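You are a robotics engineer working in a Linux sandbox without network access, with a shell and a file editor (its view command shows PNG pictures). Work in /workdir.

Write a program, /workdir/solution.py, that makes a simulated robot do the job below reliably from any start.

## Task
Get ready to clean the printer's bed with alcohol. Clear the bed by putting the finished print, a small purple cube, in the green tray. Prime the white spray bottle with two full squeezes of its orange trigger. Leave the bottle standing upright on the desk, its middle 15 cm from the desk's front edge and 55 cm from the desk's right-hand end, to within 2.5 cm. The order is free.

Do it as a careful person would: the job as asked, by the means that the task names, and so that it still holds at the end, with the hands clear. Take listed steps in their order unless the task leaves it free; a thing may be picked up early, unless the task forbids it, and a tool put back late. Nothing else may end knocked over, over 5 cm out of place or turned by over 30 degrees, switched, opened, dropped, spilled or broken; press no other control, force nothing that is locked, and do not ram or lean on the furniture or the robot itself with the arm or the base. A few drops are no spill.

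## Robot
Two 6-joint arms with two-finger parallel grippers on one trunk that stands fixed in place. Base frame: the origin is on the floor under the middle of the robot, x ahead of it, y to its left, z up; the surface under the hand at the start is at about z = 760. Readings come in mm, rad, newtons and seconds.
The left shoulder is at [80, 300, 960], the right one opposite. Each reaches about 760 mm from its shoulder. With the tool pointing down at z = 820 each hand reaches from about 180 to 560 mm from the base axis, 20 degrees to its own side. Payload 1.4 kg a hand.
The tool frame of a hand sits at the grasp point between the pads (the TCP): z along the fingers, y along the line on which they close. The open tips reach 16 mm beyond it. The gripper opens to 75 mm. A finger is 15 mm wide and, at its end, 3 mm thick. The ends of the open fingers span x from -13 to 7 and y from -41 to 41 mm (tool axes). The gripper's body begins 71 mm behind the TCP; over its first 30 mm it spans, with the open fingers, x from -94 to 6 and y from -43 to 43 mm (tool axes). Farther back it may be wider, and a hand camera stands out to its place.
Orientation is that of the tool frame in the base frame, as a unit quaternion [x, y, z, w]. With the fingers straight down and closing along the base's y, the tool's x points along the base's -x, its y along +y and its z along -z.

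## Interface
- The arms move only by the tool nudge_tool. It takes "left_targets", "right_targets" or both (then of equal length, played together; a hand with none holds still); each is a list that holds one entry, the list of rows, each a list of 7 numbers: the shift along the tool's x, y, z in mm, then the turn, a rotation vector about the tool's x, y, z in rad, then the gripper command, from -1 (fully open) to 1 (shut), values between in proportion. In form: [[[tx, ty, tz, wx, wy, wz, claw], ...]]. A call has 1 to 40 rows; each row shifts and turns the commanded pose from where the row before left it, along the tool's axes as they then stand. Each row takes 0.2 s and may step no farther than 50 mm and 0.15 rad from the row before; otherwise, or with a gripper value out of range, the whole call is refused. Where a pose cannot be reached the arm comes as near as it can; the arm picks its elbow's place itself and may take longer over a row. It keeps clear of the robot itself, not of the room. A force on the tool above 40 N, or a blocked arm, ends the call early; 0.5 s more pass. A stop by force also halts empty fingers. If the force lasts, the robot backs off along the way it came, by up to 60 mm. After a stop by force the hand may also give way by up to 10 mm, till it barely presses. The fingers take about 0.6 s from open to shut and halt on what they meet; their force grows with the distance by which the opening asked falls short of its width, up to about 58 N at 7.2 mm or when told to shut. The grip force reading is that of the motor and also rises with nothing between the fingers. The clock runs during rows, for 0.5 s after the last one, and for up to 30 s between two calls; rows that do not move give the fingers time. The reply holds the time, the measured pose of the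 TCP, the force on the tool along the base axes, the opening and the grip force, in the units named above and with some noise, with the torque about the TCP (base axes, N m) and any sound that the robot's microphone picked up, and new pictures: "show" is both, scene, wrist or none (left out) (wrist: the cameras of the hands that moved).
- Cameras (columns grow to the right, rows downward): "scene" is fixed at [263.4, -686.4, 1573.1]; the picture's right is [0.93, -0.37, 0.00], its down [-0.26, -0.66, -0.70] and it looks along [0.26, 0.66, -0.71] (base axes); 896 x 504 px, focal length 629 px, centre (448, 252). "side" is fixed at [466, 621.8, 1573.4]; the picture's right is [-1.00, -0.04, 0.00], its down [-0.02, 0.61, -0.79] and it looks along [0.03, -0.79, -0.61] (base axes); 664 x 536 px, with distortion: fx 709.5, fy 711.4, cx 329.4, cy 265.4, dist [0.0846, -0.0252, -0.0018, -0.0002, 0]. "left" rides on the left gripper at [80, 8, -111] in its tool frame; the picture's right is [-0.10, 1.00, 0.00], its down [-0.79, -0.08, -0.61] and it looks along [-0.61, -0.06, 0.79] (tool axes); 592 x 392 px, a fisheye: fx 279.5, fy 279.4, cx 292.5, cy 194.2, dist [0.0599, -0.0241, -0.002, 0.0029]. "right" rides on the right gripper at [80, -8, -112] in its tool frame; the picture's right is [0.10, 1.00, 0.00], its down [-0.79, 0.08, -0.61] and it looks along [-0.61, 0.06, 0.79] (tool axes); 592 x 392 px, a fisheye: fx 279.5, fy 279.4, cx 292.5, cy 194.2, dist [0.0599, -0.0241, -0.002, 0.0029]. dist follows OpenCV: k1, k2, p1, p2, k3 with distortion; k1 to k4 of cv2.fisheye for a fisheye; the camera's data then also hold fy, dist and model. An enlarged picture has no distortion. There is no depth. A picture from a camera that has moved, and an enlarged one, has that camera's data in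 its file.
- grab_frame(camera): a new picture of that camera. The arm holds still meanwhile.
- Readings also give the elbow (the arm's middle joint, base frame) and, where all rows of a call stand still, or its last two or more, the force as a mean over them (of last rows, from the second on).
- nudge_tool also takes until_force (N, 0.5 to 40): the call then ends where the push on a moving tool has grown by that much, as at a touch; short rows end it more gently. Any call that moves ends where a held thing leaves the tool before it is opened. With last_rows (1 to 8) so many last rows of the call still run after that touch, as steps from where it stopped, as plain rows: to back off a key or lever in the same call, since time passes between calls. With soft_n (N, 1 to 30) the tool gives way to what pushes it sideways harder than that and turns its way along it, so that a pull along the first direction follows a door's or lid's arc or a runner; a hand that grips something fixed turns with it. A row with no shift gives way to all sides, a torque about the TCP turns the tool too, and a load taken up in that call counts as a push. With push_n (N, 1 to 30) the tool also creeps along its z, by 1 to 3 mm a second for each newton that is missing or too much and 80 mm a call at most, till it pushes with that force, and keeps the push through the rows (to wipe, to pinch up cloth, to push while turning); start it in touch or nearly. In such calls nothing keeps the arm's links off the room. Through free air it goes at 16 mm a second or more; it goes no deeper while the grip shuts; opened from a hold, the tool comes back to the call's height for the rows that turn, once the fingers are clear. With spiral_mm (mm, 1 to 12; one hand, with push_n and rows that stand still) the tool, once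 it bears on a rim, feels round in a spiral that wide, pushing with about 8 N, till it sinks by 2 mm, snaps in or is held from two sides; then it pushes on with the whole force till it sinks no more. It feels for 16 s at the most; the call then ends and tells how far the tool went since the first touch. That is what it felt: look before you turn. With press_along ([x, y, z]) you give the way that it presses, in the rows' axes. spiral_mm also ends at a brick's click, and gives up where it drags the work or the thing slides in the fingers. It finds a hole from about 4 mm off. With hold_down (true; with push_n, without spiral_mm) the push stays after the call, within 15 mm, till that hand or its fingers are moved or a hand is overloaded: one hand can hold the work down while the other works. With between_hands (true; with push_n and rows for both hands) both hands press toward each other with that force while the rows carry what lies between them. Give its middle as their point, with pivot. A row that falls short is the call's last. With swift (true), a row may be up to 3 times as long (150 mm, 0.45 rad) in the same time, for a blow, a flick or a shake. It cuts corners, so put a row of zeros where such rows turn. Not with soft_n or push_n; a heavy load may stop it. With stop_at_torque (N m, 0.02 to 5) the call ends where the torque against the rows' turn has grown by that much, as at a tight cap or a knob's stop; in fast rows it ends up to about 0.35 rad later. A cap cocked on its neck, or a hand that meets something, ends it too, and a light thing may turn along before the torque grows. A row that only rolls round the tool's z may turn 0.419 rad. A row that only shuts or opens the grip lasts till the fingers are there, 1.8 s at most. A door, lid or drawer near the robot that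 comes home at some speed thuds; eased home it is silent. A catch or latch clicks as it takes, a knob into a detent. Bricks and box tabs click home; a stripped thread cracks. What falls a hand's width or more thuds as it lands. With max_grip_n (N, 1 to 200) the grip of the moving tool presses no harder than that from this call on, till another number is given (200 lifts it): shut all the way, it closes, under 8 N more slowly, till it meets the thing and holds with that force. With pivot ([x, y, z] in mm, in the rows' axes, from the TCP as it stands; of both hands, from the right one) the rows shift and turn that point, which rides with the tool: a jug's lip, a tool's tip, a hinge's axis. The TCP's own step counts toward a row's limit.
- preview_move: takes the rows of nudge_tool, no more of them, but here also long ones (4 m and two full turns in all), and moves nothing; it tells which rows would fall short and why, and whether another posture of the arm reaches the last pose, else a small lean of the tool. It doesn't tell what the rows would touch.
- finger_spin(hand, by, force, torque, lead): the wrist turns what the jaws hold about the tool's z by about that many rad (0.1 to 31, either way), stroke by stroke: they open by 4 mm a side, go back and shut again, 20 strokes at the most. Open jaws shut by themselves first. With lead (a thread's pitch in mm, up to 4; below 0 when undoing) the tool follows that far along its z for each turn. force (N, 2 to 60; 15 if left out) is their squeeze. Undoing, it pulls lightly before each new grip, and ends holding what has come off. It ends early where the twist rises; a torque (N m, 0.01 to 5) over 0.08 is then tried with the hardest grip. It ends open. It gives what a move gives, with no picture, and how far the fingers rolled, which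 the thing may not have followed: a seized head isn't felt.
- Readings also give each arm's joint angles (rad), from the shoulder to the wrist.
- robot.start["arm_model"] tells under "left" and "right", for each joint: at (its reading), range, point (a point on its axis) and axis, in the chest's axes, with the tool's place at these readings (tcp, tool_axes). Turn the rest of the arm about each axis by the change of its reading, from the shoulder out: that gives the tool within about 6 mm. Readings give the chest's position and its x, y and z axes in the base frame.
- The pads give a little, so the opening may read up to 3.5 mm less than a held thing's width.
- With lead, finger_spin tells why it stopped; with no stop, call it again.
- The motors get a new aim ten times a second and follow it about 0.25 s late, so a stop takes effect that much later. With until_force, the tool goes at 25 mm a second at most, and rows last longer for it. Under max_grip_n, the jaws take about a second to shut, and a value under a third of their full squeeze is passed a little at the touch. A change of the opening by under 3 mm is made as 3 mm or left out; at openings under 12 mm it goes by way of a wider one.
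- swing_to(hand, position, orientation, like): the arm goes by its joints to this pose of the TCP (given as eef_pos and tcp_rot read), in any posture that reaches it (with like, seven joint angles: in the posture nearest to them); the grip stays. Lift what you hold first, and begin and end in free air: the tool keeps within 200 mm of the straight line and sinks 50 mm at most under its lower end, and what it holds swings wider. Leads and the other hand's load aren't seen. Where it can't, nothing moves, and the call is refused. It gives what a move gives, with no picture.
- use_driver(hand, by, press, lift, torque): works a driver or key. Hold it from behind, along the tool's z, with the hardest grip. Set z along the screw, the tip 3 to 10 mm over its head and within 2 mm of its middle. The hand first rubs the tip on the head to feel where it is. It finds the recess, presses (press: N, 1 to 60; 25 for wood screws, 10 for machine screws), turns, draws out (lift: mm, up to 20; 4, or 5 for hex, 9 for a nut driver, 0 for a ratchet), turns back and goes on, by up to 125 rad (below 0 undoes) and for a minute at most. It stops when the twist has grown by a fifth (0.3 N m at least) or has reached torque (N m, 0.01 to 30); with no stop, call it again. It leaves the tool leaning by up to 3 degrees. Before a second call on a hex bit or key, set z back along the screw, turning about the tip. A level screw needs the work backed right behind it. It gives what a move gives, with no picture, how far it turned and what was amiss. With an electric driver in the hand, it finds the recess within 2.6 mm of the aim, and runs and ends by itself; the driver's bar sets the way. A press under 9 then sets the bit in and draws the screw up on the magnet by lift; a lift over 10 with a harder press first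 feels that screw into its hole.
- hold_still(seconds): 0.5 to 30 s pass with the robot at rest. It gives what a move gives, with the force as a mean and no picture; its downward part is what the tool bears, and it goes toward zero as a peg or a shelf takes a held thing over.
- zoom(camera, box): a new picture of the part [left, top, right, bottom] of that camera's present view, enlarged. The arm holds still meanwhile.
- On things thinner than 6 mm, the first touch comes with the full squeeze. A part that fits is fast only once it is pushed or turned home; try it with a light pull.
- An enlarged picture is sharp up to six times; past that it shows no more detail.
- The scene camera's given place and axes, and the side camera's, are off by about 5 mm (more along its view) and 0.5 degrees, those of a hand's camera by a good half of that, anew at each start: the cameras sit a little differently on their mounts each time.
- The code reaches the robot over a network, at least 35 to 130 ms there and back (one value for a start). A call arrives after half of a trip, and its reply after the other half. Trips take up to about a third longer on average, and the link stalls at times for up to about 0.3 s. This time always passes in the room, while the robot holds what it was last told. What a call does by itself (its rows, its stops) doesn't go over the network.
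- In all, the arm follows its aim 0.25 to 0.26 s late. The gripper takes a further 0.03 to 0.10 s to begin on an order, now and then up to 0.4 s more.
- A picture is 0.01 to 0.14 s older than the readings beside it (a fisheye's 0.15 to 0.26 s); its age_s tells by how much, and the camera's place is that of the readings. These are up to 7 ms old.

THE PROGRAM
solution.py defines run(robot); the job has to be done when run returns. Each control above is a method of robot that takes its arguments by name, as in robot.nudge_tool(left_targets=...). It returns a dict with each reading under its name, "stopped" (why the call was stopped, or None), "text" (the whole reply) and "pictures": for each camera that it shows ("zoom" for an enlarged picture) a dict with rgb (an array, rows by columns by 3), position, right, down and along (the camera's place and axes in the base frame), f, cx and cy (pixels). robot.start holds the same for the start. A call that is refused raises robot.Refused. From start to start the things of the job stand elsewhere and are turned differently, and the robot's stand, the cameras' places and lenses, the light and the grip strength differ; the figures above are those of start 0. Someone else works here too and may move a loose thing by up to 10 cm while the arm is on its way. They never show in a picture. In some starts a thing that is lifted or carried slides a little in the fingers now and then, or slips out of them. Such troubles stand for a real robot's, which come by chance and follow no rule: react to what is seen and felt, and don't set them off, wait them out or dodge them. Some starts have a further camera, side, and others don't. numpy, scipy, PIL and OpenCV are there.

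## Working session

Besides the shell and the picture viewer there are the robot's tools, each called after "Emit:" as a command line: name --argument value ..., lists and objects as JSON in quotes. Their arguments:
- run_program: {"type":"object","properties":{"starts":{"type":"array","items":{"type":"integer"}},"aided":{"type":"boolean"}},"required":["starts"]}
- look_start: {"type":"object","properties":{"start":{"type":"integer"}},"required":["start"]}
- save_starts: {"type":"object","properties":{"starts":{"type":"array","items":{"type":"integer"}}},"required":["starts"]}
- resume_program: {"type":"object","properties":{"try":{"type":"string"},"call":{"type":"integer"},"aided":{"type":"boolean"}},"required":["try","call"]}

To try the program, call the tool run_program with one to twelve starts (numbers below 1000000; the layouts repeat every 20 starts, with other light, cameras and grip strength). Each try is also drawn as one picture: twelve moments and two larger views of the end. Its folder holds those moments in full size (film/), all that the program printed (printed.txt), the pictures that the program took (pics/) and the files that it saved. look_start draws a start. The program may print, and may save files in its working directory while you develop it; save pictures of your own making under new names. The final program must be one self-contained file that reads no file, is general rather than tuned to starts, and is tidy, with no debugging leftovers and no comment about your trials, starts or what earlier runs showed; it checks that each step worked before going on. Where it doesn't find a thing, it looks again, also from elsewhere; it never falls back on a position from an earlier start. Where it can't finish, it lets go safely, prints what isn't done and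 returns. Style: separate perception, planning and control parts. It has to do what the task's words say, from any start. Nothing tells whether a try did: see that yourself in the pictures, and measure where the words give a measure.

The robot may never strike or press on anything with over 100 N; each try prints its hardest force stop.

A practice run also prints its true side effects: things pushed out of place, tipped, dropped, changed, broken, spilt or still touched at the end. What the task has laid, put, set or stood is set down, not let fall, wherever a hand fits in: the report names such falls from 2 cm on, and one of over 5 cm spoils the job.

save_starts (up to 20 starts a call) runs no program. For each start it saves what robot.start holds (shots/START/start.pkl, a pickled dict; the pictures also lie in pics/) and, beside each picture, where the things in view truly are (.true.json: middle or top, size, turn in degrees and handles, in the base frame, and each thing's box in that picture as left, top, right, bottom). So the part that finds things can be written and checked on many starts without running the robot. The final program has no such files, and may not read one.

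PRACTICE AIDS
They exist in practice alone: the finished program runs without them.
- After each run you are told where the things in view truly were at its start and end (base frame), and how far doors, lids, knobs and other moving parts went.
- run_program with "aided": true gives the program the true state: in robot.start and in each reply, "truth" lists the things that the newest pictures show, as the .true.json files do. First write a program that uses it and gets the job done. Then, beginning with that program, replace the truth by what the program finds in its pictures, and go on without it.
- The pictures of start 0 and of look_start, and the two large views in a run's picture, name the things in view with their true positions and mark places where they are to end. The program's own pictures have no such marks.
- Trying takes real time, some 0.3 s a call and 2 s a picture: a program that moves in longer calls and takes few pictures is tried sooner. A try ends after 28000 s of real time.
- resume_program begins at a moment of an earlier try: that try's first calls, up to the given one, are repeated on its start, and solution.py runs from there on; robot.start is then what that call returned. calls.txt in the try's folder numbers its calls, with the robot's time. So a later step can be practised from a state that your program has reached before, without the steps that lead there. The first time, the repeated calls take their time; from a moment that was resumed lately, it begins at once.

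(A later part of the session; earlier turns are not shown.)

```bash
cd /workdir && cat src/a_head.py src/c_plan.py
```

```text
"""Clear the printer's bed, stand the spray bottle in its place and prime it.

Lengths are in mm and angles in rad, in the robot's base frame unless stated.
The parts below are: shapes, perception, planning, control and the job itself.
"""
from contextlib import contextmanager, suppress
from dataclasses import dataclass, replace
from typing import Callable, NamedTuple

import cv2
import numpy as np
from scipy import ndimage
from scipy.linalg import sqrtm
from scipy.spatial import ConvexHull
from scipy.spatial.transform import Rotation

DEG = np.pi / 180
UP = np.array([0.0, 0.0, 1.0])

DESK_Z, DESK_THICKNESS = 760.0, 26.0
GOAL_FROM_FRONT, GOAL_FROM_RIGHT, GOAL_TOLERANCE = 150.0, 550.0, 25.0
SQUEEZES = 2


class Setback(Exception):
    """A step did not go as planned and has to be begun anew. It uses up so much of the step's patience."""
    cost = 1


class Missing(Setback):
    """A thing was not found although it was looked for all over the desk."""
    cost = 4


# =============================================================================
# Shapes: the sizes of the things and of the hand, as convex parts
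# =============================================================================

def turn(vector):
    return cv2.Rodrigues(np.asarray(vector, float))[0]


def turn_vector(matrix):
    return Rotation.from_matrix(matrix).as_rotvec()


def unit(vectors):
    return vectors / (np.linalg.norm(vectors, axis=-1, keepdims=True) + 1e-12)


def wrap(angle, period=2 * np.pi):
    return (angle + period / 2) % period - period / 2


def grid(*axes):
    return np.stack(np.meshgrid(*axes, indexing="ij"), -1).reshape(-1, len(axes)).astype(float)


def lathe(*rings):
    """Corners of an upright body from its rings: height, middle's x, half length, half width."""
    a = np.linspace(0, 2 * np.pi, 24, endpoint=False)
    return np.vstack([np.c_[x + rx * np.cos(a), ry * np.sin(a), np.full(24, z)] for z, x, rx, ry in rings])


def plate(profile, half_width):
    """Corners of a plate from its profile in x and z."""
    return np.array([(x, side * half_width, z) for x, z in profile for side in (-1, 1)], float)


def rounded_rectangle(halves, radius, height):
    a = np.linspace(0, np.pi / 2, 4)
    arc = halves - radius + radius * np.c_[np.cos(a), np.sin(a)]
    return np.array([(*(corner * signs), height) for corner in arc for signs in grid((-1, 1), (-1, 1))])


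class Pose(NamedTuple):
    """A place and axes (as columns) of the tool, or a row of such."""
    place: np.ndarray
    axes: np.ndarray

    def moved(self, shift):
        return Pose(self.place + shift, self.axes)

    def to_world(self, points):
        return self.place[..., None, :] + np.atleast_2d(points) @ np.swapaxes(self.axes, -1, -2)

    def to_own(self, point):
        return (point - self.place) @ self.axes


class Part:
    """A convex piece of one colour. Its weight says how far its outline is trusted."""

    def __init__(self, corners, colour=None, weight=1.0):
        self.corners, self.colour, self.weight = np.asarray(corners, float), colour, weight
        self.planes = np.unique(ConvexHull(self.corners).equations.round(6), axis=0)

    def entry(self, eye, rays, pad=0.0):
        """How far each ray runs before it enters the part; infinite where it misses."""
        slope = rays @ self.planes[:, :3].T + 1e-12
        reach = (pad - self.planes[:, 3] - self.planes[:, :3] @ eye) / slope
        near = np.where(slope < 0, reach, 0).max(-1)
        far = np.where(slope > 0, reach, np.inf).min(-1)
        return np.where(near < far, near, np.inf)

    def rim(self, eye, spacing):
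        """Points along the outline as seen from the eye, and their outward normals."""
        axis = unit(self.corners.mean(0) - eye)
        first = unit(np.cross(axis, [0.36, 0.48, 0.8]))
        seen = (self.corners - eye) @ np.c_[first, np.cross(axis, first), axis]
        flat = 1000 * seen[:, :2] / np.maximum(seen[:, 2:], 1.0)
        order = cv2.convexHull(flat.astype(np.float32), returnPoints=False).ravel()
        starts = self.corners[order]
        sides = np.roll(starts, -1, 0) - starts
        normals = unit(np.cross(sides, starts - eye))
        normals *= -np.sign(normals @ axis)[:, None]
        lengths = np.linalg.norm(np.cross(sides, unit(starts + sides / 2 - eye)), axis=1)
        ends = np.cumsum(lengths)
        along = np.arange(spacing / 2, ends[-1], spacing)
        side = np.searchsorted(ends, along)
        share = 1 - (ends[side] - along) / lengths[side]
        return starts[side] + share[:, None] * sides[side], normals[side]


@dataclass(frozen=True)
class Shape:
    """Parts, and the spacing of points along their outline."""
    parts: tuple
    spacing: float

    def outline(self, eye):
        """Visible outline points in the shape's own frame: places, normals, colours, weights."""
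        found = []
        for part in self.parts:
            if not part.weight:
                continue
            points, normals = part.rim(eye, self.spacing)
            rays = unit(points + 0.8 * normals - eye)
            ranges = np.linalg.norm(points - eye, axis=1)
            keep = np.ones(len(points), bool)
            for other in self.parts:
                if other is not part:
                    entry = other.entry(eye, rays)
                    keep &= np.isinf(entry) if other.colour == part.colour else entry > ranges - 1
            count = keep.sum()
            found.append((points[keep], normals[keep], np.full(count, part.colour), np.full(count, part.weight)))
        return [np.concatenate(column) for column in zip(*found)]


@dataclass(frozen=True)
class Edges:
    """Straight edges of furniture that stands square to the robot: start, end and count of points.

    Seen from above, the colour lies to the right of each edge.
    """
    colour: int
    lines: tuple

    def outline(self, eye):
        points = np.vstack([np.linspace(*line) for line in self.lines])
        ways = np.vstack([[np.subtract(end, start)] * count for start, end, count in self.lines])
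        return points, unit(np.cross(ways, points - eye)), np.full(len(points), self.colour), np.ones(len(points))


@dataclass(frozen=True)
class Thing:
    """A shape standing upright: the middle of its foot, its turn, the height of what it
    stands on, and the share of its outline that a picture bore out."""
    shape: Shape | Edges
    place: np.ndarray
    yaw: float = 0.0
    level: float = DESK_Z
    match: float = 0.0

    @property
    def axes(self):
        return turn(self.yaw * UP)

    def to_world(self, points):
        return self.place + np.asarray(points, float) @ self.axes.T

    def to_own(self, points):
        return (np.asarray(points, float) - self.place) @ self.axes


PURPLE, GREEN, ORANGE, WHITE, WOOD, DARK = range(6)

# From the desk's front right corner: both edges of its top's front face, and its right-hand end.
DESK = Edges(WOOD, (((0, 20, 0), (0, 740, 0), 60), ((0, 20, -DESK_THICKNESS), (0, 740, -DESK_THICKNESS), 60),
                    ((330, 0, 0), (10, 0, 0), 54)))

CUBE_SIZE = 20.0
CUBE = Shape((Part(grid((-10, 10), (-10, 10), (0, CUBE_SIZE)), PURPLE),), 1.2)

TRAY_HALF, TRAY_RIM, TRAY_FLOOR, TRAY_WALL = np.array([100.0, 85.0]), 30.0, 4.0, 4.0
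TRAY_PARTS_TOP = 40.0
TRAY_CORNERS = np.vstack([rounded_rectangle(TRAY_HALF - 2.2, 7, 0), rounded_rectangle(TRAY_HALF - 0.2, 8, TRAY_RIM)])
TRAY = Shape((Part(TRAY_CORNERS, GREEN),), 5.0)

BED_HALF, BED_LIP, BED_Z = np.array([120.0, 117.5]), 12.0, DESK_Z + 148
BED_CORNERS = np.array([(0.3, -1, 0), (-1, -1, 0), (-1, 1, 0), (0.3, 1, 0)]) * [*BED_HALF, 0]
BED = Edges(DARK, tuple(zip(BED_CORNERS, BED_CORNERS[1:], (26, 40, 26))))

# The bottle's x runs from its axis toward the nozzle.
BOTTLE_HEIGHT, BOTTLE_MIDDLE = 225.0, np.array([4.5, 0.0, 0.0])
COLLAR_RADIUS, COLLAR_Z = 16.5, 173.0
TRIGGER_PIVOT, TRIGGER_FRONT, TRIGGER_STROKE = np.array([36.5, 0.0, 203.0]), 47.0, 20 * DEG
BOTTLE_TRUNK = (
    Part(lathe((164, 0, 16.5, 16.5), (182, 0, 16.5, 16.5)), ORANGE),
    Part(lathe((182, 0, 11, 11), (195, 0, 11, 11)), ORANGE),
    Part(lathe((134, -0.5, 14, 14), (164, -0.5, 14, 14)), WHITE, 0.5),
    Part(lathe((0, -3, 33, 23.5), (6, -3.5, 41.5, 26.5), (79.5, -2.5, 41.5, 26.5), (91, -2.5, 38, 25),
               (138, -0.5, 14, 14)), WHITE, 0.5),
)
BOTTLE_HEAD = (
    Part(plate([(45, 207), (59, 207), (59, 221), (45, 221)], 7.7), ORANGE),
    Part(plate([(-16.5, 193), (12, 195), (45, 204), (45, 223.5), (43.5, 225), (-18, 225), (-29, 219.5)], 11), WHITE, 0.5),
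    Part(plate([(-39.5, 188), (-34, 182.7), (-16.5, 193), (-29, 219.5)], 11), WHITE, 0.5),
)
TRIGGER = (
    plate([(32, 201), (41.4, 201), (47, 175), (41, 175)], 6.5),
    plate([(41, 175), (47, 175), (43.4, 156), (38.7, 156)], 6.5),
)


def trigger_parts(pulled):
    swing = turn([0, pulled, 0])
    return tuple(Part(TRIGGER_PIVOT + (piece - TRIGGER_PIVOT) @ swing.T, ORANGE) for piece in TRIGGER)


BOTTLE = Shape(BOTTLE_TRUNK + BOTTLE_HEAD + trigger_parts(0.0), 2.5)

FULL_OPENING = 75.0
CAMERA_IN_TOOL, CAMERA_TILT = np.array([80.0, 0.0, -111.0]), 37.7 * DEG
# Sections of a finger in the tool's frame: z, the x of its slanted edge, its thickness.
FINGER_SECTIONS = ((16, -5.5, 3), (-12, -30, 7), (-33, -50, 16), (-45, -65, 22), (-55, -95, 27), (-72, -95, 27))
FINGER_BACK = 6.5
# A finger's inner and outer edge as its hand's camera sees them; y counts from the pad.
FINGER_EDGES = (((-7.6, -0.1, 11.2), (-18.1, -0.1, -0.8), (-40.0, 1.5, -24.8)),
                ((7.9, 2.0, 11.2), (7.9, 6.4, -13.5), (7.9, 19.4, -44.8)))


def hand_parts(opening):
    """The fingers and the gripper's body in the tool's frame."""
    parts = [Part(grid((-97, 6), (-48, 48), (-100, -68))), Part(grid((-73, -15), (-29, 29), (-200, -100)))]
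    for side in (-1, 1):
        for sections in (FINGER_SECTIONS[:3], FINGER_SECTIONS[2:]):
            parts.append(Part([(x, side * (opening / 2 + y), z) for z, edge, thick in sections
                               for x in (FINGER_BACK, edge) for y in (0, thick)]))
    return parts


def hand_spheres(opening):
    """Spheres that cover the hand, as middle and radius in the tool's frame: the fingers' and the rest."""
    depths, edges, thicknesses = np.array(FINGER_SECTIONS[::-1], float).T
    fingers = []
    for z in np.arange(14, -60, -9):
        edge, thick = np.interp(z, depths, edges), np.interp(z, depths, thicknesses)
        for x, side in grid(np.linspace(edge + thick / 2, FINGER_BACK - thick / 2, 3), (-1, 1)):
            fingers.append((x, side * (opening + thick) / 2, z, 0.6 * thick))
    body = grid((-80, -45, -11), (-31, 0, 31), [-85], [20])
    wrist = np.vstack([grid([-44], [0], (-125, -165, -205), [32]), [-108, 0, -170, 42]])
    camera = np.vstack([grid((15, 35, 55), [0], [-116], [12]), grid([84], (-8, 8), [-121], [18])])
    return np.array(fingers), np.vstack([body, wrist, camera])


# =============================================================================
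# Planning: reach, clearance, paths, vantage points and grasps
# =============================================================================

def tool_pose(point, at, yaw, pitch):
    """The poses that put a point of the tool at a place, pointing along yaw and dipping by pitch."""
    angles = np.stack(np.broadcast_arrays(yaw, pitch - np.pi / 2), -1)
    axes = Rotation.from_euler("ZY", angles).as_matrix() * [-1, 1, -1]
    return Pose(at - axes @ point, axes)


def between(start, end, shares):
    swing = turn_vector(start.axes.T @ end.axes)
    shares = np.asarray(shares, float)[:, None]
    return Pose(start.place + shares * (end.place - start.place),
                start.axes @ Rotation.from_rotvec(shares * swing).as_matrix())


def distance(start, end):
    """How far apart two poses are: the shift, or the turn's sweep at the wrist if that is more."""
    return max(np.linalg.norm(end.place - start.place), 200 * np.linalg.norm(turn_vector(start.axes.T @ end.axes)))


def change(before, after):
    """How far apart two measurements of a thing are: the shift, or the sweep of its turn."""
    period, radius = {CUBE: (np.pi / 2, 14), TRAY: (np.pi, 130)}.get(before.shape, (2 * np.pi, 100))
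    return max(np.linalg.norm(after.place - before.place), radius * abs(wrap(after.yaw - before.yaw, period)))


def hops(*points):
    """Poses a short step apart along straight lines through these."""
    for start, end in zip(points, points[1:]):
        count = 1 + int(np.linalg.norm(end.place - start.place) / 22)
        yield from map(Pose, *between(start, end, np.arange(1, count + 1) / count))


class Reach:
    """An arm's geometry, from the robot's own model of its joints."""

    def __init__(self, model, chest):
        self.base, shoulder, _, elbow, bend, swivel, roll = np.array(model["point"]) + chest
        tool = Pose(np.array(model["tcp"]) + chest, np.array(model["tool_axes"]).T)
        wrist = roll + tool.axes[:, 2] * ((swivel - roll) @ tool.axes[:, 2])
        self.wrist = tool.to_own(wrist)
        self.shoulder = np.array([np.linalg.norm((shoulder - self.base)[:2]), (shoulder - self.base)[2]])
        self.links = np.linalg.norm(np.diff([shoulder, elbow, bend, wrist], axis=0), axis=1)
        joints = [0, 1, 3, 4, 5, 6]
        self.limits = np.array(model["range"])[joints] + (self.angles(tool) - np.array(model["at"])[joints])[:, None]

    def _solve(self, pose):
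        upper, fore, hand = self.links
        wrist = pose.to_world(self.wrist)[..., 0, :] - self.base
        out = unit(wrist * [1, 1, 0])
        side, along = np.cross(UP, out), pose.axes[..., 2]
        aslant = (along * side).sum(-1)
        pointing = unit(along - aslant[..., None] * side)
        span = wrist - hand * pointing - self.shoulder[0] * out - self.shoulder[1] * UP
        length = np.linalg.norm(span, axis=-1)

        def dip(vector):
            return np.arctan2(-vector[..., 2], (vector * out).sum(-1))

        def corner(a, b, opposite):
            return np.arccos(np.clip((a ** 2 + b ** 2 - opposite ** 2) / (2 * a * b), -1, 1))

        shoulder, elbow = dip(span) - corner(upper, length, fore), np.pi - corner(upper, fore, length)
        hinge = (np.cross(side, pointing)[..., None] * pose.axes).sum(-2)
        angles = [np.arctan2(out[..., 1], out[..., 0]), shoulder, elbow, wrap(dip(pointing) - shoulder - elbow),
                  np.arcsin(aslant), np.arctan2(-hinge[..., 1], hinge[..., 0])]
        return np.stack(angles, -1), upper + fore - length

    def angles(self, pose):
        """The six joints' angles for these poses, counted from the arm's plane and the level."""
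        return self._solve(pose)[0]

    def pose(self, angles):
        heading, dips = turn(angles[0] * UP), np.cumsum(angles[1:4])
        out, height = self.shoulder + [self.links @ np.cos(dips), -self.links @ np.sin(dips)]
        axes = heading @ turn([0, dips[-1] - np.pi / 2, 0]) * [-1, 1, -1] @ turn([-angles[4], 0, 0]) @ turn(angles[5] * UP)
        return Pose(self.base + heading @ [out, 0, height] - axes @ self.wrist, axes)

    def margin(self, pose, offsets):
        """How far within reach the poses are, in mm, truly and as the joints read with these offsets.

        A joint's room counts by its sweep at the hand.
        """
        angles, spare = self._solve(pose)
        read = angles - offsets
        room = np.minimum(np.minimum(angles, read) - self.limits[:, 0], self.limits[:, 1] - np.maximum(angles, read))
        read_spare = self.links[:2].sum() * read[..., 2] * np.abs(read[..., 2]) / 8
        return np.minimum(np.minimum(spare, read_spare), 150 * room.min(-1))

    def modes(self, pose):
        """As columns, the joints' steps that turn the tool about each axis, and shift it along each."""
        steps = 1e-4 * np.eye(6)
        moved = Pose(pose.place + steps[:, 3:], Rotation.from_rotvec(steps[:, :3]).as_matrix() @ pose.axes)
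        return (self.angles(moved) - self.angles(pose)).T / 1e-4

    def levers(self, angles):
        """How fast the TCP rises with each joint, in m per rad."""
        return np.array([self.pose(angles + 1e-3 * step).place[2] for step in np.eye(6)]) - self.pose(angles).place[2]

    def bearing(self, point):
        return float(np.arctan2(*(point - self.base)[1::-1]))


def box_distance(points, low, high):
    beyond = np.maximum(np.array(low) - points, points - np.array(high))
    return np.linalg.norm(np.maximum(beyond, 0), axis=-1) + np.minimum(beyond.max(-1), 0)


@dataclass
class World:
    """What is known of the workplace so far."""
    desk: Thing | None = None
    bed: Thing | None = None
    tray: Thing | None = None
    tray_room: np.ndarray | None = None
    bottle: Thing | None = None
    cube: Thing | None = None

    def note(self, **things):
        """Take in new measurements. The tray looks the same turned half round, but its map does not."""
        for name, thing in things.items():
            if name == "tray" and self.tray:
                thing = replace(thing, yaw=self.tray.yaw + wrap(thing.yaw - self.tray.yaw, np.pi))
            setattr(self, name, thing)

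    @property
    def goal(self):
        return self.desk.to_world([GOAL_FROM_FRONT, GOAL_FROM_RIGHT, 0])

    def way_to_goal(self, bottle):
        return (self.goal - bottle.to_world(BOTTLE_MIDDLE)) * [1, 1, 0]

    def tray_distance(self, points):
        """Distance to the tray's walls and to what lies in it."""
        own = self.tray.to_own(points)
        outside = box_distance(own[..., :2], -TRAY_HALF, TRAY_HALF)
        walls = np.maximum(np.abs(outside + TRAY_WALL / 2) - TRAY_WALL / 2, own[..., 2] - TRAY_RIM)
        room = np.maximum(outside, 0)
        if self.tray_room is not None:
            cells = np.rint(np.clip(own[..., :2], -TRAY_HALF, TRAY_HALF) + TRAY_HALF).astype(int)
            room = np.hypot(room, self.tray_room[cells[..., 0], cells[..., 1]])
        return np.minimum(walls, np.maximum(room, own[..., 2] - TRAY_PARTS_TOP))

    def distance(self, points):
        """Distance from points to the nearest known obstacle."""
        found = [points[..., 2] - DESK_Z]
        if self.desk:
            found = [box_distance(self.desk.to_own(points), (0, 0, -DESK_Z), (900, 1900, 0))]
        for thing, boxes in (self.bed, PRINTER_BOXES), (self.bottle, BOTTLE_BOXES):
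            if thing:
                found += [box_distance(thing.to_own(points), *box) for box in boxes]
        if self.tray:
            found.append(self.tray_distance(points))
        return np.min(found, axis=0)

    def clearance(self, pose, opening, floor=None):
        """The hand's distance from all obstacles at these poses; its fingers may come down to a floor."""
        fingers, rest = hand_spheres(opening)
        fingers = np.vstack([fingers, [*CUBE_IN_TOOL, 0.7 * CUBE_SIZE]])
        middles = pose.to_world(fingers[:, :3])
        if floor is not None:
            middles[..., 2] = np.maximum(middles[..., 2], floor + fingers[:, 3] + AMPLE_CLEARANCE)
        middles = np.concatenate([middles, pose.to_world(rest[:, :3])], -2)
        return (self.distance(middles) - np.r_[fingers[:, 3], rest[:, 3]]).min(-1)


PRINTER_BOXES = (((-122, -118, -55), (120, 118, 0)), ((-45, -150, -150), (300, 160, -35)), ((60, -260, 0), (300, 220, 500)),
                 ((0, -260, 170), (300, 220, 500)))
BOTTLE_BOXES = (((-45, -27, 0), (39, 27, 110)), ((-40, -17, 0), (59, 17, BOTTLE_HEIGHT)))
AMPLE_CLEARANCE, AMPLE_MARGIN = 18.0, 22.0
CUBE_IN_TOOL, CUBE_HOVER, RELEASE_OPENING = np.array([3.0, 0.0, 9.5]), 48.0, 32.0


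def shortfall(values, ample):
    """A cost that is nil for ample values, one at half of that, and steep below."""
    return (2 * np.maximum(ample - values, 0) / ample) ** 3


def plan_path(world, arm, end):
    """Way points from the arm's pose to the end: straight, or by the best single detour."""
    start = arm.pose

    def cost(points):
        total = 0.0
        for a, b in zip([start] + points, points):
            poses = between(a, b, np.linspace(0, 1, 3 + int(distance(a, b) / 15)))
            risk = shortfall(world.clearance(poses, arm.opening), 35.0) + shortfall(arm.margin(poses), 10.0)
            total += distance(a, b) * (1 + 5 * risk.mean())
        return total

    paths = [[end]]
    if cost([end]) > 1.05 * distance(start, end):
        stops = between(start, end, (0, 0.5, 1))
        paths += [[Pose(place + shift, axes), end] for place in stops.place for axes in stops.axes
                  for shift in grid((0, -70, -140), [0], (-60, 0, 60, 130))]
    return min(paths, key=cost)


def rest_pose(world, arm):
    """High over the desk's front edge, where the right hand sees the corner, the tray and the goal."""
    if arm.side == "left":
        return tool_pose(np.zeros(3), np.array([330.0, 270.0, 1060.0]), 0.0, 50 * DEG)
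    camera = world.desk.place + [-150, 320, 340] if world.desk else arm.reach.base + [115, 110, 160]
    return tool_pose(CAMERA_IN_TOOL, camera, 0.0, 72 * DEG)


def search_spots(arm):
    """Places to look at, spread over the arm's side of the desk."""
    spots = np.array([(560, 150), (720, 200), (680, 0), (450, 80), (450, 330), (620, 400)])
    return np.c_[spots * [1, np.sign(arm.reach.base[1])], np.full(len(spots), DESK_Z + 60)]


def best_view(thing):
    """The point to look at, and the range and slope from which the thing is measured best."""
    if thing.shape is TRAY:
        return thing.place, 400, 65 * DEG
    if thing.shape is CUBE:
        return (thing.place - [55, 0, 0], 240, 40 * DEG) if thing.level == BED_Z else (thing.place, 260, 55 * DEG)
    return thing.place + 130 * UP, 330, 25 * DEG


def plan_vantage(world, arm, target, span, slope):
    """A pose whose camera sees the target beside the fingertips, from about that range and slope."""
    ranges, slopes, swerves = grid(span * np.array([0.8, 1, 1.25, 1.6]), np.arange(10, 80, 5) * DEG, (0, -0.3, 0.3)).T
    yaws = arm.reach.bearing(target) + swerves
    rays = np.c_[np.cos(slopes) * np.cos(yaws), np.cos(slopes) * np.sin(yaws), -np.sin(slopes)]
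    poses = tool_pose(CAMERA_IN_TOOL, target - ranges[:, None] * rays, yaws, slopes + CAMERA_TILT - 17 * DEG)
    cost = (3 * np.abs(np.log(ranges / span)) + 3 * np.abs(slopes - slope) + 2 * np.abs(swerves)
            + shortfall(arm.margin(poses), AMPLE_MARGIN) + shortfall(world.clearance(poses, arm.opening), 60.0))
    return Pose(poses.place[cost.argmin()], poses.axes[cost.argmin()])


class Grasp(NamedTuple):
    """A point of the tool, the point of a thing that it is to meet, and the tool's yaw and pitch."""
    in_tool: np.ndarray
    in_thing: np.ndarray
    yaw: float
    pitch: float

    def pose(self, thing):
        return tool_pose(self.in_tool, thing.to_world(self.in_thing), self.yaw, self.pitch)


def hovering(pose, height=CUBE_HOVER):
    """The pose raised by that much, and drawn back the more the flatter the fingers point."""
    return pose.moved(height * (UP - 0.5 * pose.axes[..., 2] * [1, 1, 0]))


def descent_cost(world, arm, poses, opening, floor):
    """The cost of coming down to these poses from a hover."""
    stages = [hovering(poses, height) for height in np.linspace(0, CUBE_HOVER, 4)]
    clearance = np.min([world.clearance(stage, opening, floor) for stage in stages], axis=0)
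    margin = np.minimum(arm.margin(stages[0]), arm.margin(stages[-1]))
    return shortfall(clearance, AMPLE_CLEARANCE) + shortfall(margin, AMPLE_MARGIN)


def plan_cube_grasp(world, arm, cube):
    """A grasp across two faces of the cube, as steep as the reach allows."""
    middle = CUBE_SIZE / 2 * UP
    swerves, pitches = grid(np.arange(-60, 61, 4) * DEG, np.arange(10, 91, 2.5) * DEG).T
    yaws = arm.reach.bearing(cube.place) + swerves
    poses = tool_pose(CUBE_IN_TOOL, cube.to_world(middle), yaws, pitches)
    cost = (descent_cost(world, arm, poses, FULL_OPENING, cube.level) + 1.5 * np.abs(pitches - 75 * DEG)
            + (wrap(yaws - cube.yaw, np.pi / 2) / (25 * DEG)) ** 2 + 0.3 * np.abs(swerves))
    if cost.min() > 12:
        raise Setback("no grasp reaches the cube")
    return Grasp(CUBE_IN_TOOL, middle, yaws[cost.argmin()], pitches[cost.argmin()])


def plan_cube_drop(world, arm, held):
    """Where and how to set the cube down on the tray's free floor, tilted as little as can be."""
    spots = grid(*(np.arange(22 - half, half - 21, 6) for half in TRAY_HALF), [TRAY_FLOOR + CUBE_SIZE / 2 + 3])
    room = world.tray_distance(world.tray.to_world(spots))
    spots, room = spots[room > 0.4 * room.max()], room[room > 0.4 * room.max()]
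    best = (np.inf, None)
    for swerve, pitch in grid(np.arange(-45, 46, 15) * DEG, np.arange(40, 91, 7) * DEG):
        yaw = arm.reach.bearing(world.tray.place) + swerve
        poses = tool_pose(CUBE_IN_TOOL, world.tray.to_world(spots), yaw, pitch)
        cost = (descent_cost(world, arm, poses, RELEASE_OPENING, DESK_Z + TRAY_FLOOR) - room / 30
                + ((pitch - held.pitch) / (30 * DEG)) ** 2 + 0.3 * abs(swerve))
        if cost.min() < best[0]:
            best = (cost.min(), Grasp(CUBE_IN_TOOL, spots[cost.argmin()], yaw, pitch))
    return best[1]


class Hold(NamedTuple):
    """A way to take the bottle's neck: a point on the fingers' slanted edge, the point of the bottle
    that it is to meet, and the opening with which the fingers get there."""
    in_tool: np.ndarray
    in_thing: np.ndarray
    opening: float


# To carry, the fingers pass inside the trigger and under the collar. To squeeze, they have to cover
# the trigger's knee, since their edge would wedge its lower part aside, yet stay under the head.
CARRY = Hold(np.array([-15.5, 0.0, 3.0]), np.array([0.0, 0.0, 160.0]), 49.0)
SQUEEZE = Hold(np.array([-21.0, 0.0, -2.0]), np.array([(TRIGGER_FRONT - COLLAR_RADIUS) / 2, 0.0, 173.0]), FULL_OPENING)
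BOTTLE_STAND_OFFS = (90.0, 52.0, 25.0)


def backed_off(pose, length):
    """The pose drawn back level, against the way that the fingers point."""
    return pose.moved(-length * unit(pose.axes[..., 2] * [1, 1, 0]))


def stand_offs(arm, pose):
    """How far short of the grasp the hand halts to look; the farthest halt only where it can be reached."""
    return BOTTLE_STAND_OFFS[int(arm.margin(backed_off(pose, BOTTLE_STAND_OFFS[0])) < 8):]


def plan_neck_grasp(world, arm, hold, places):
    """A grasp from the side, closing along the nozzle, that serves with the bottle at each of these places."""
    sides, swerves, pitches = grid((-90 * DEG, 90 * DEG), np.arange(-12, 13, 4) * DEG, np.arange(0, 31, 2) * DEG).T
    yaws = world.bottle.yaw + sides + swerves
    cost = 2 * np.abs(pitches - 4 * DEG) + 4 * np.abs(swerves)
    for place in places:
        poses = tool_pose(hold.in_tool, replace(world.bottle, place=place).to_world(hold.in_thing), yaws, pitches)
        for stage in poses, backed_off(poses, BOTTLE_STAND_OFFS[1]):
            cost += shortfall(arm.margin(stage), 12.0)
            cost += shortfall(replace(world, bottle=None).clearance(stage, FULL_OPENING), AMPLE_CLEARANCE)
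    if cost.min() > 20:
        raise Setback("no grasp reaches the bottle")
    return Grasp(hold.in_tool, hold.in_thing, yaws[cost.argmin()], pitches[cost.argmin()])


def carry_height(world, end):
    """How high to lift the bottle on its way: just off the desk, or over the tray."""
    feet = np.linspace(world.bottle.place, end, 20) + 10 * UP
    over_tray = world.tray and replace(world, tray_room=None).tray_distance(feet).min() < 50
    return 17.0 + (TRAY_PARTS_TOP if over_tray else 0.0)
```

```bash
cd /workdir && cat src/d_control.py; cat ed.py; cat mk.sh
```

```text
# =============================================================================
# Control: move one arm, work its gripper and look through its camera
# =============================================================================

# Friction lets each joint rest this far behind its command, whichever way it last turned.
JOINT_PLAY = np.array([2.5, 11.0, 7.0, 6.0, 4.0, 3.0]) / 1000
JOINT_STIFFNESS = np.array([80.0, 80.0, 80.0, 10.0, 10.0, 10.0])
MOST_SAG, MOST_LOAD, MOST_MISS = 0.04, 14.0, 35.0


class Arm:
    """One arm, with its latest readings and the offsets of its joints that its pictures have shown.

    The offsets turn the hand far more than they shift it, at least where it stands at the start.
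    The joints are soft, so their command has four parts: the angles wanted, a lead that takes up
    their play, the bend that a load (N) gives them, and the sag, which is what else the readings show.
    """

    def __init__(self, robot, side):
        self.robot, self.side = robot, side
        self.reach = Reach(robot.start["arm_model"][side], np.array(robot.start["chest position"]))
        self.belief, self.mount, self.claw = Belief(), None, -1.0
        self._note(robot.start)
        self.command, self.lead, self.load = self.angles, np.zeros(6), 0.0
        self.modes = self.reach.modes(self.reading) * HAND_DOUBT
        self._view(robot.start["pictures"][side])

    def _note(self, reply):
        turned = Rotation.from_quat(reply[f"{self.side}_tcp_rot"]).as_matrix()
        self.reading = Pose(np.array(reply[f"{self.side}_eef_pos"], float), turned)
        self.angles, self.opening = self.reach.angles(self.reading), reply[f"{self.side}_gripper_width"]

    def _anchor(self, reply):
        """The robot has changed the command by itself: set it to where the arm now is."""
        self.command, self.lead, self.load = self.angles.clip(*self.reach.limits.T), np.zeros(6), 0.0
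        place, axes = self.reach.pose(self.command)
        with suppress(self.robot.Refused):
            self._note(self.robot.swing_to(hand=self.side, position=place.tolist(), like=reply[f"{self.side}_joint angles"],
                                           orientation=Rotation.from_matrix(axes).as_quat().tolist()))

    def _view(self, picture):
        angles = self.angles
        carrier = Carrier(self.reading, lambda offsets: self.reach.pose(angles + self.modes @ offsets), self.opening)
        if self.mount is None:
            self.mount = find_mount(View(picture, carrier))
        return View(picture, carrier, self.belief, np.zeros(3) if self.mount is None else self.mount)

    def _play(self, rows, **options):
        """Run the rows; gives the last reply."""
        for first in range(0, len(rows), 40):
            batch = [[float(value) for value in row] for row in rows[first:first + 40]]
            reply = self.robot.nudge_tool(**{f"{self.side}_targets": [batch]}, **options)
            self._note(reply)
            if reply["stopped"] or "out of reach" in reply["text"]:
                self._anchor(reply)
                raise Setback(f"the {self.side} arm was {reply['stopped'] or 'at the end of its reach'}")
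        return reply

    def _still(self, count):
        return [[0, 0, 0, 0, 0, 0, self.claw]] * count

    def _wait(self, **options):
        """Hold still until the arm has stopped swinging; gives the last reply."""
        for _ in range(4):
            before = self.reading
            reply = self._play(self._still(1), **options)
            if distance(before, self.reading) < 2.5:
                break
        return reply

    def _bend(self, angles, load):
        return load * self.reach.levers(angles) / JOINT_STIFFNESS

    def _follow(self, poses, sag, load):
        """Go through the poses, while the allowances for sag and load change to those given."""
        angles, rows = self.angles, []
        allowances = np.linspace(np.r_[self.sag, self.load], np.r_[sag, load], len(poses) + 1)[1:]
        for pose, allowance in zip(poses, allowances):
            step = self.reach.angles(pose) - self.offsets - angles
            step[(np.abs(step) < 0.002 + 0.15 * JOINT_PLAY) & (step * self.lead <= 0)] = 0
            angles, self.lead = angles + step, np.where(step == 0, self.lead, JOINT_PLAY * np.sign(step))
            command = angles + self.lead + allowance[:6] + self._bend(angles, allowance[6])
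            before, self.command = self.reach.pose(self.command), command.clip(*self.reach.limits.T)
            after = self.reach.pose(self.command)
            shift, swing = before.to_own(after.place), turn_vector(before.axes.T @ after.axes)
            parts = 1 + int(max(np.linalg.norm(shift) / 45, np.linalg.norm(swing) / 0.14))
            stops = between(before, after, np.linspace(0, 1, parts + 1))
            rows += [[*(b - a) @ axes, *swing / parts, self.claw] for a, b, axes in zip(stops.place, stops.place[1:], stops.axes)]
        self.load = load
        self._play(rows)

    @property
    def offsets(self):
        return self.modes @ self.belief.offsets

    @property
    def pose(self):
        return self.reach.pose(self.angles + self.offsets)

    @property
    def sag(self):
        return (self.command - self.lead - self._bend(self.angles, self.load) - self.angles).clip(-MOST_SAG, MOST_SAG)

    def margin(self, poses):
        return self.reach.margin(poses, self.offsets)

    def miss(self, pose):
        return np.linalg.norm(self.pose.place - pose.place)

    def move(self, *points, speed=120.0, sag=None):
        """Go through the poses in straight lines, at that speed in mm a second.

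        A touch falsifies the sag, so a move away from one is given the sag as it was in free air.
        """
        poses = []
        for start, end in zip((self.pose,) + points, points):
            count = 2 + int(distance(start, end) / min(0.2 * speed, 20))
            poses += map(Pose, *between(start, end, np.arange(1, count + 1) / count))
        self._follow(poses, self.sag if sag is None else sag, self.load)
        if self.miss(points[-1]) > 5:
            self._wait()
        if self.miss(points[-1]) > MOST_MISS:
            raise Setback(f"the {self.side} hand did not get to its place")

    def settle(self, pose, tolerance):
        """Take out what the soft joints leave over of a move to this pose, as long as that gets on."""
        last = np.inf
        while tolerance < self.miss(pose) < 0.7 * last:
            last = self.miss(pose)
            self.move(pose, speed=80.0)

    def hop(self, pose, sag=None, load=None):
        """One short step. A loaded arm trails so far that a longer call would count as blocked."""
        poses = list(map(Pose, *between(self.pose, pose, (0.5, 1))))
        self._follow(poses, self.sag if sag is None else sag, self.load if load is None else load)

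    def take_weight(self, sag):
        """Bear more and more of what the hand holds, until it comes off its support."""
        start = self.pose
        while self.pose.place[2] < start.place[2] + 7:
            if self.load > MOST_LOAD:
                raise Setback("a thing does not come off the desk")
            self.hop(start.moved(10 * UP), sag, self.load + (0.7 if self.load else 2.5))

    def give_weight(self, pose, sag):
        """Sink to the pose and hand the load over to what is below."""
        for load in np.linspace(self.load, 0, 6)[1:]:
            self.hop(pose, sag, load)

    def set_opening(self, opening, steps=1):
        claws = np.linspace(1 - 2 * self.opening / FULL_OPENING, 1 - 2 * opening / FULL_OPENING, steps + 1)[1:].clip(-1, 1)
        self.claw = claws[-1]
        return self._play([[0, 0, 0, 0, 0, 0, claw] for claw in claws] + self._still(1), max_grip_n=200)

    def grip(self, force):
        """Shut the fingers with that force."""
        self.claw = 1.0
        return self._play(self._still(3), max_grip_n=force)

    def look(self):
        return self._view(self._wait(show="wrist")["pictures"][self.side])

    def zoom(self, view, points):
        """An enlarged picture of the part of the last view that holds these points."""
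        pixels = view.project(points)
        box = np.clip([pixels.min(0) - 12, pixels.max(0) + 12], 0, view.size).astype(int)
        return self._view(self.robot.zoom(camera=self.side, box=box.ravel().tolist())["pictures"]["zoom"])


def sub(s,a,b,n=1):
    assert s.count(a)>=1,a
    if n==1: assert s.count(a)==1,(a,s.count(a))
    return s.replace(a,b)
def cut(s,a,b,new):
    i=s.index(a); j=s.index(b,i) if b else len(s); return s[:i]+new+s[j:]
class F:
    def __init__(s,k): import glob; s.p=glob.glob(f'/workdir/src/{k}*.py')[0]; s.s=open(s.p).read()
    def sub(s,a,b,n=1): s.s=sub(s.s,a,b,n); open(s.p,'w').write(s.s); return s
    def cut(s,a,b,new): s.s=cut(s.s,a,b,new); open(s.p,'w').write(s.s); return s
#!/bin/bash
# mk.sh [final]
cd /workdir; if [ "$1" = final ]; then cat src/[a-e]*.py > solution.py; else cat src/[a-e]*.py wrap.py > solution.py; fi; python -m py_compile solution.py && wc -l solution.py
```

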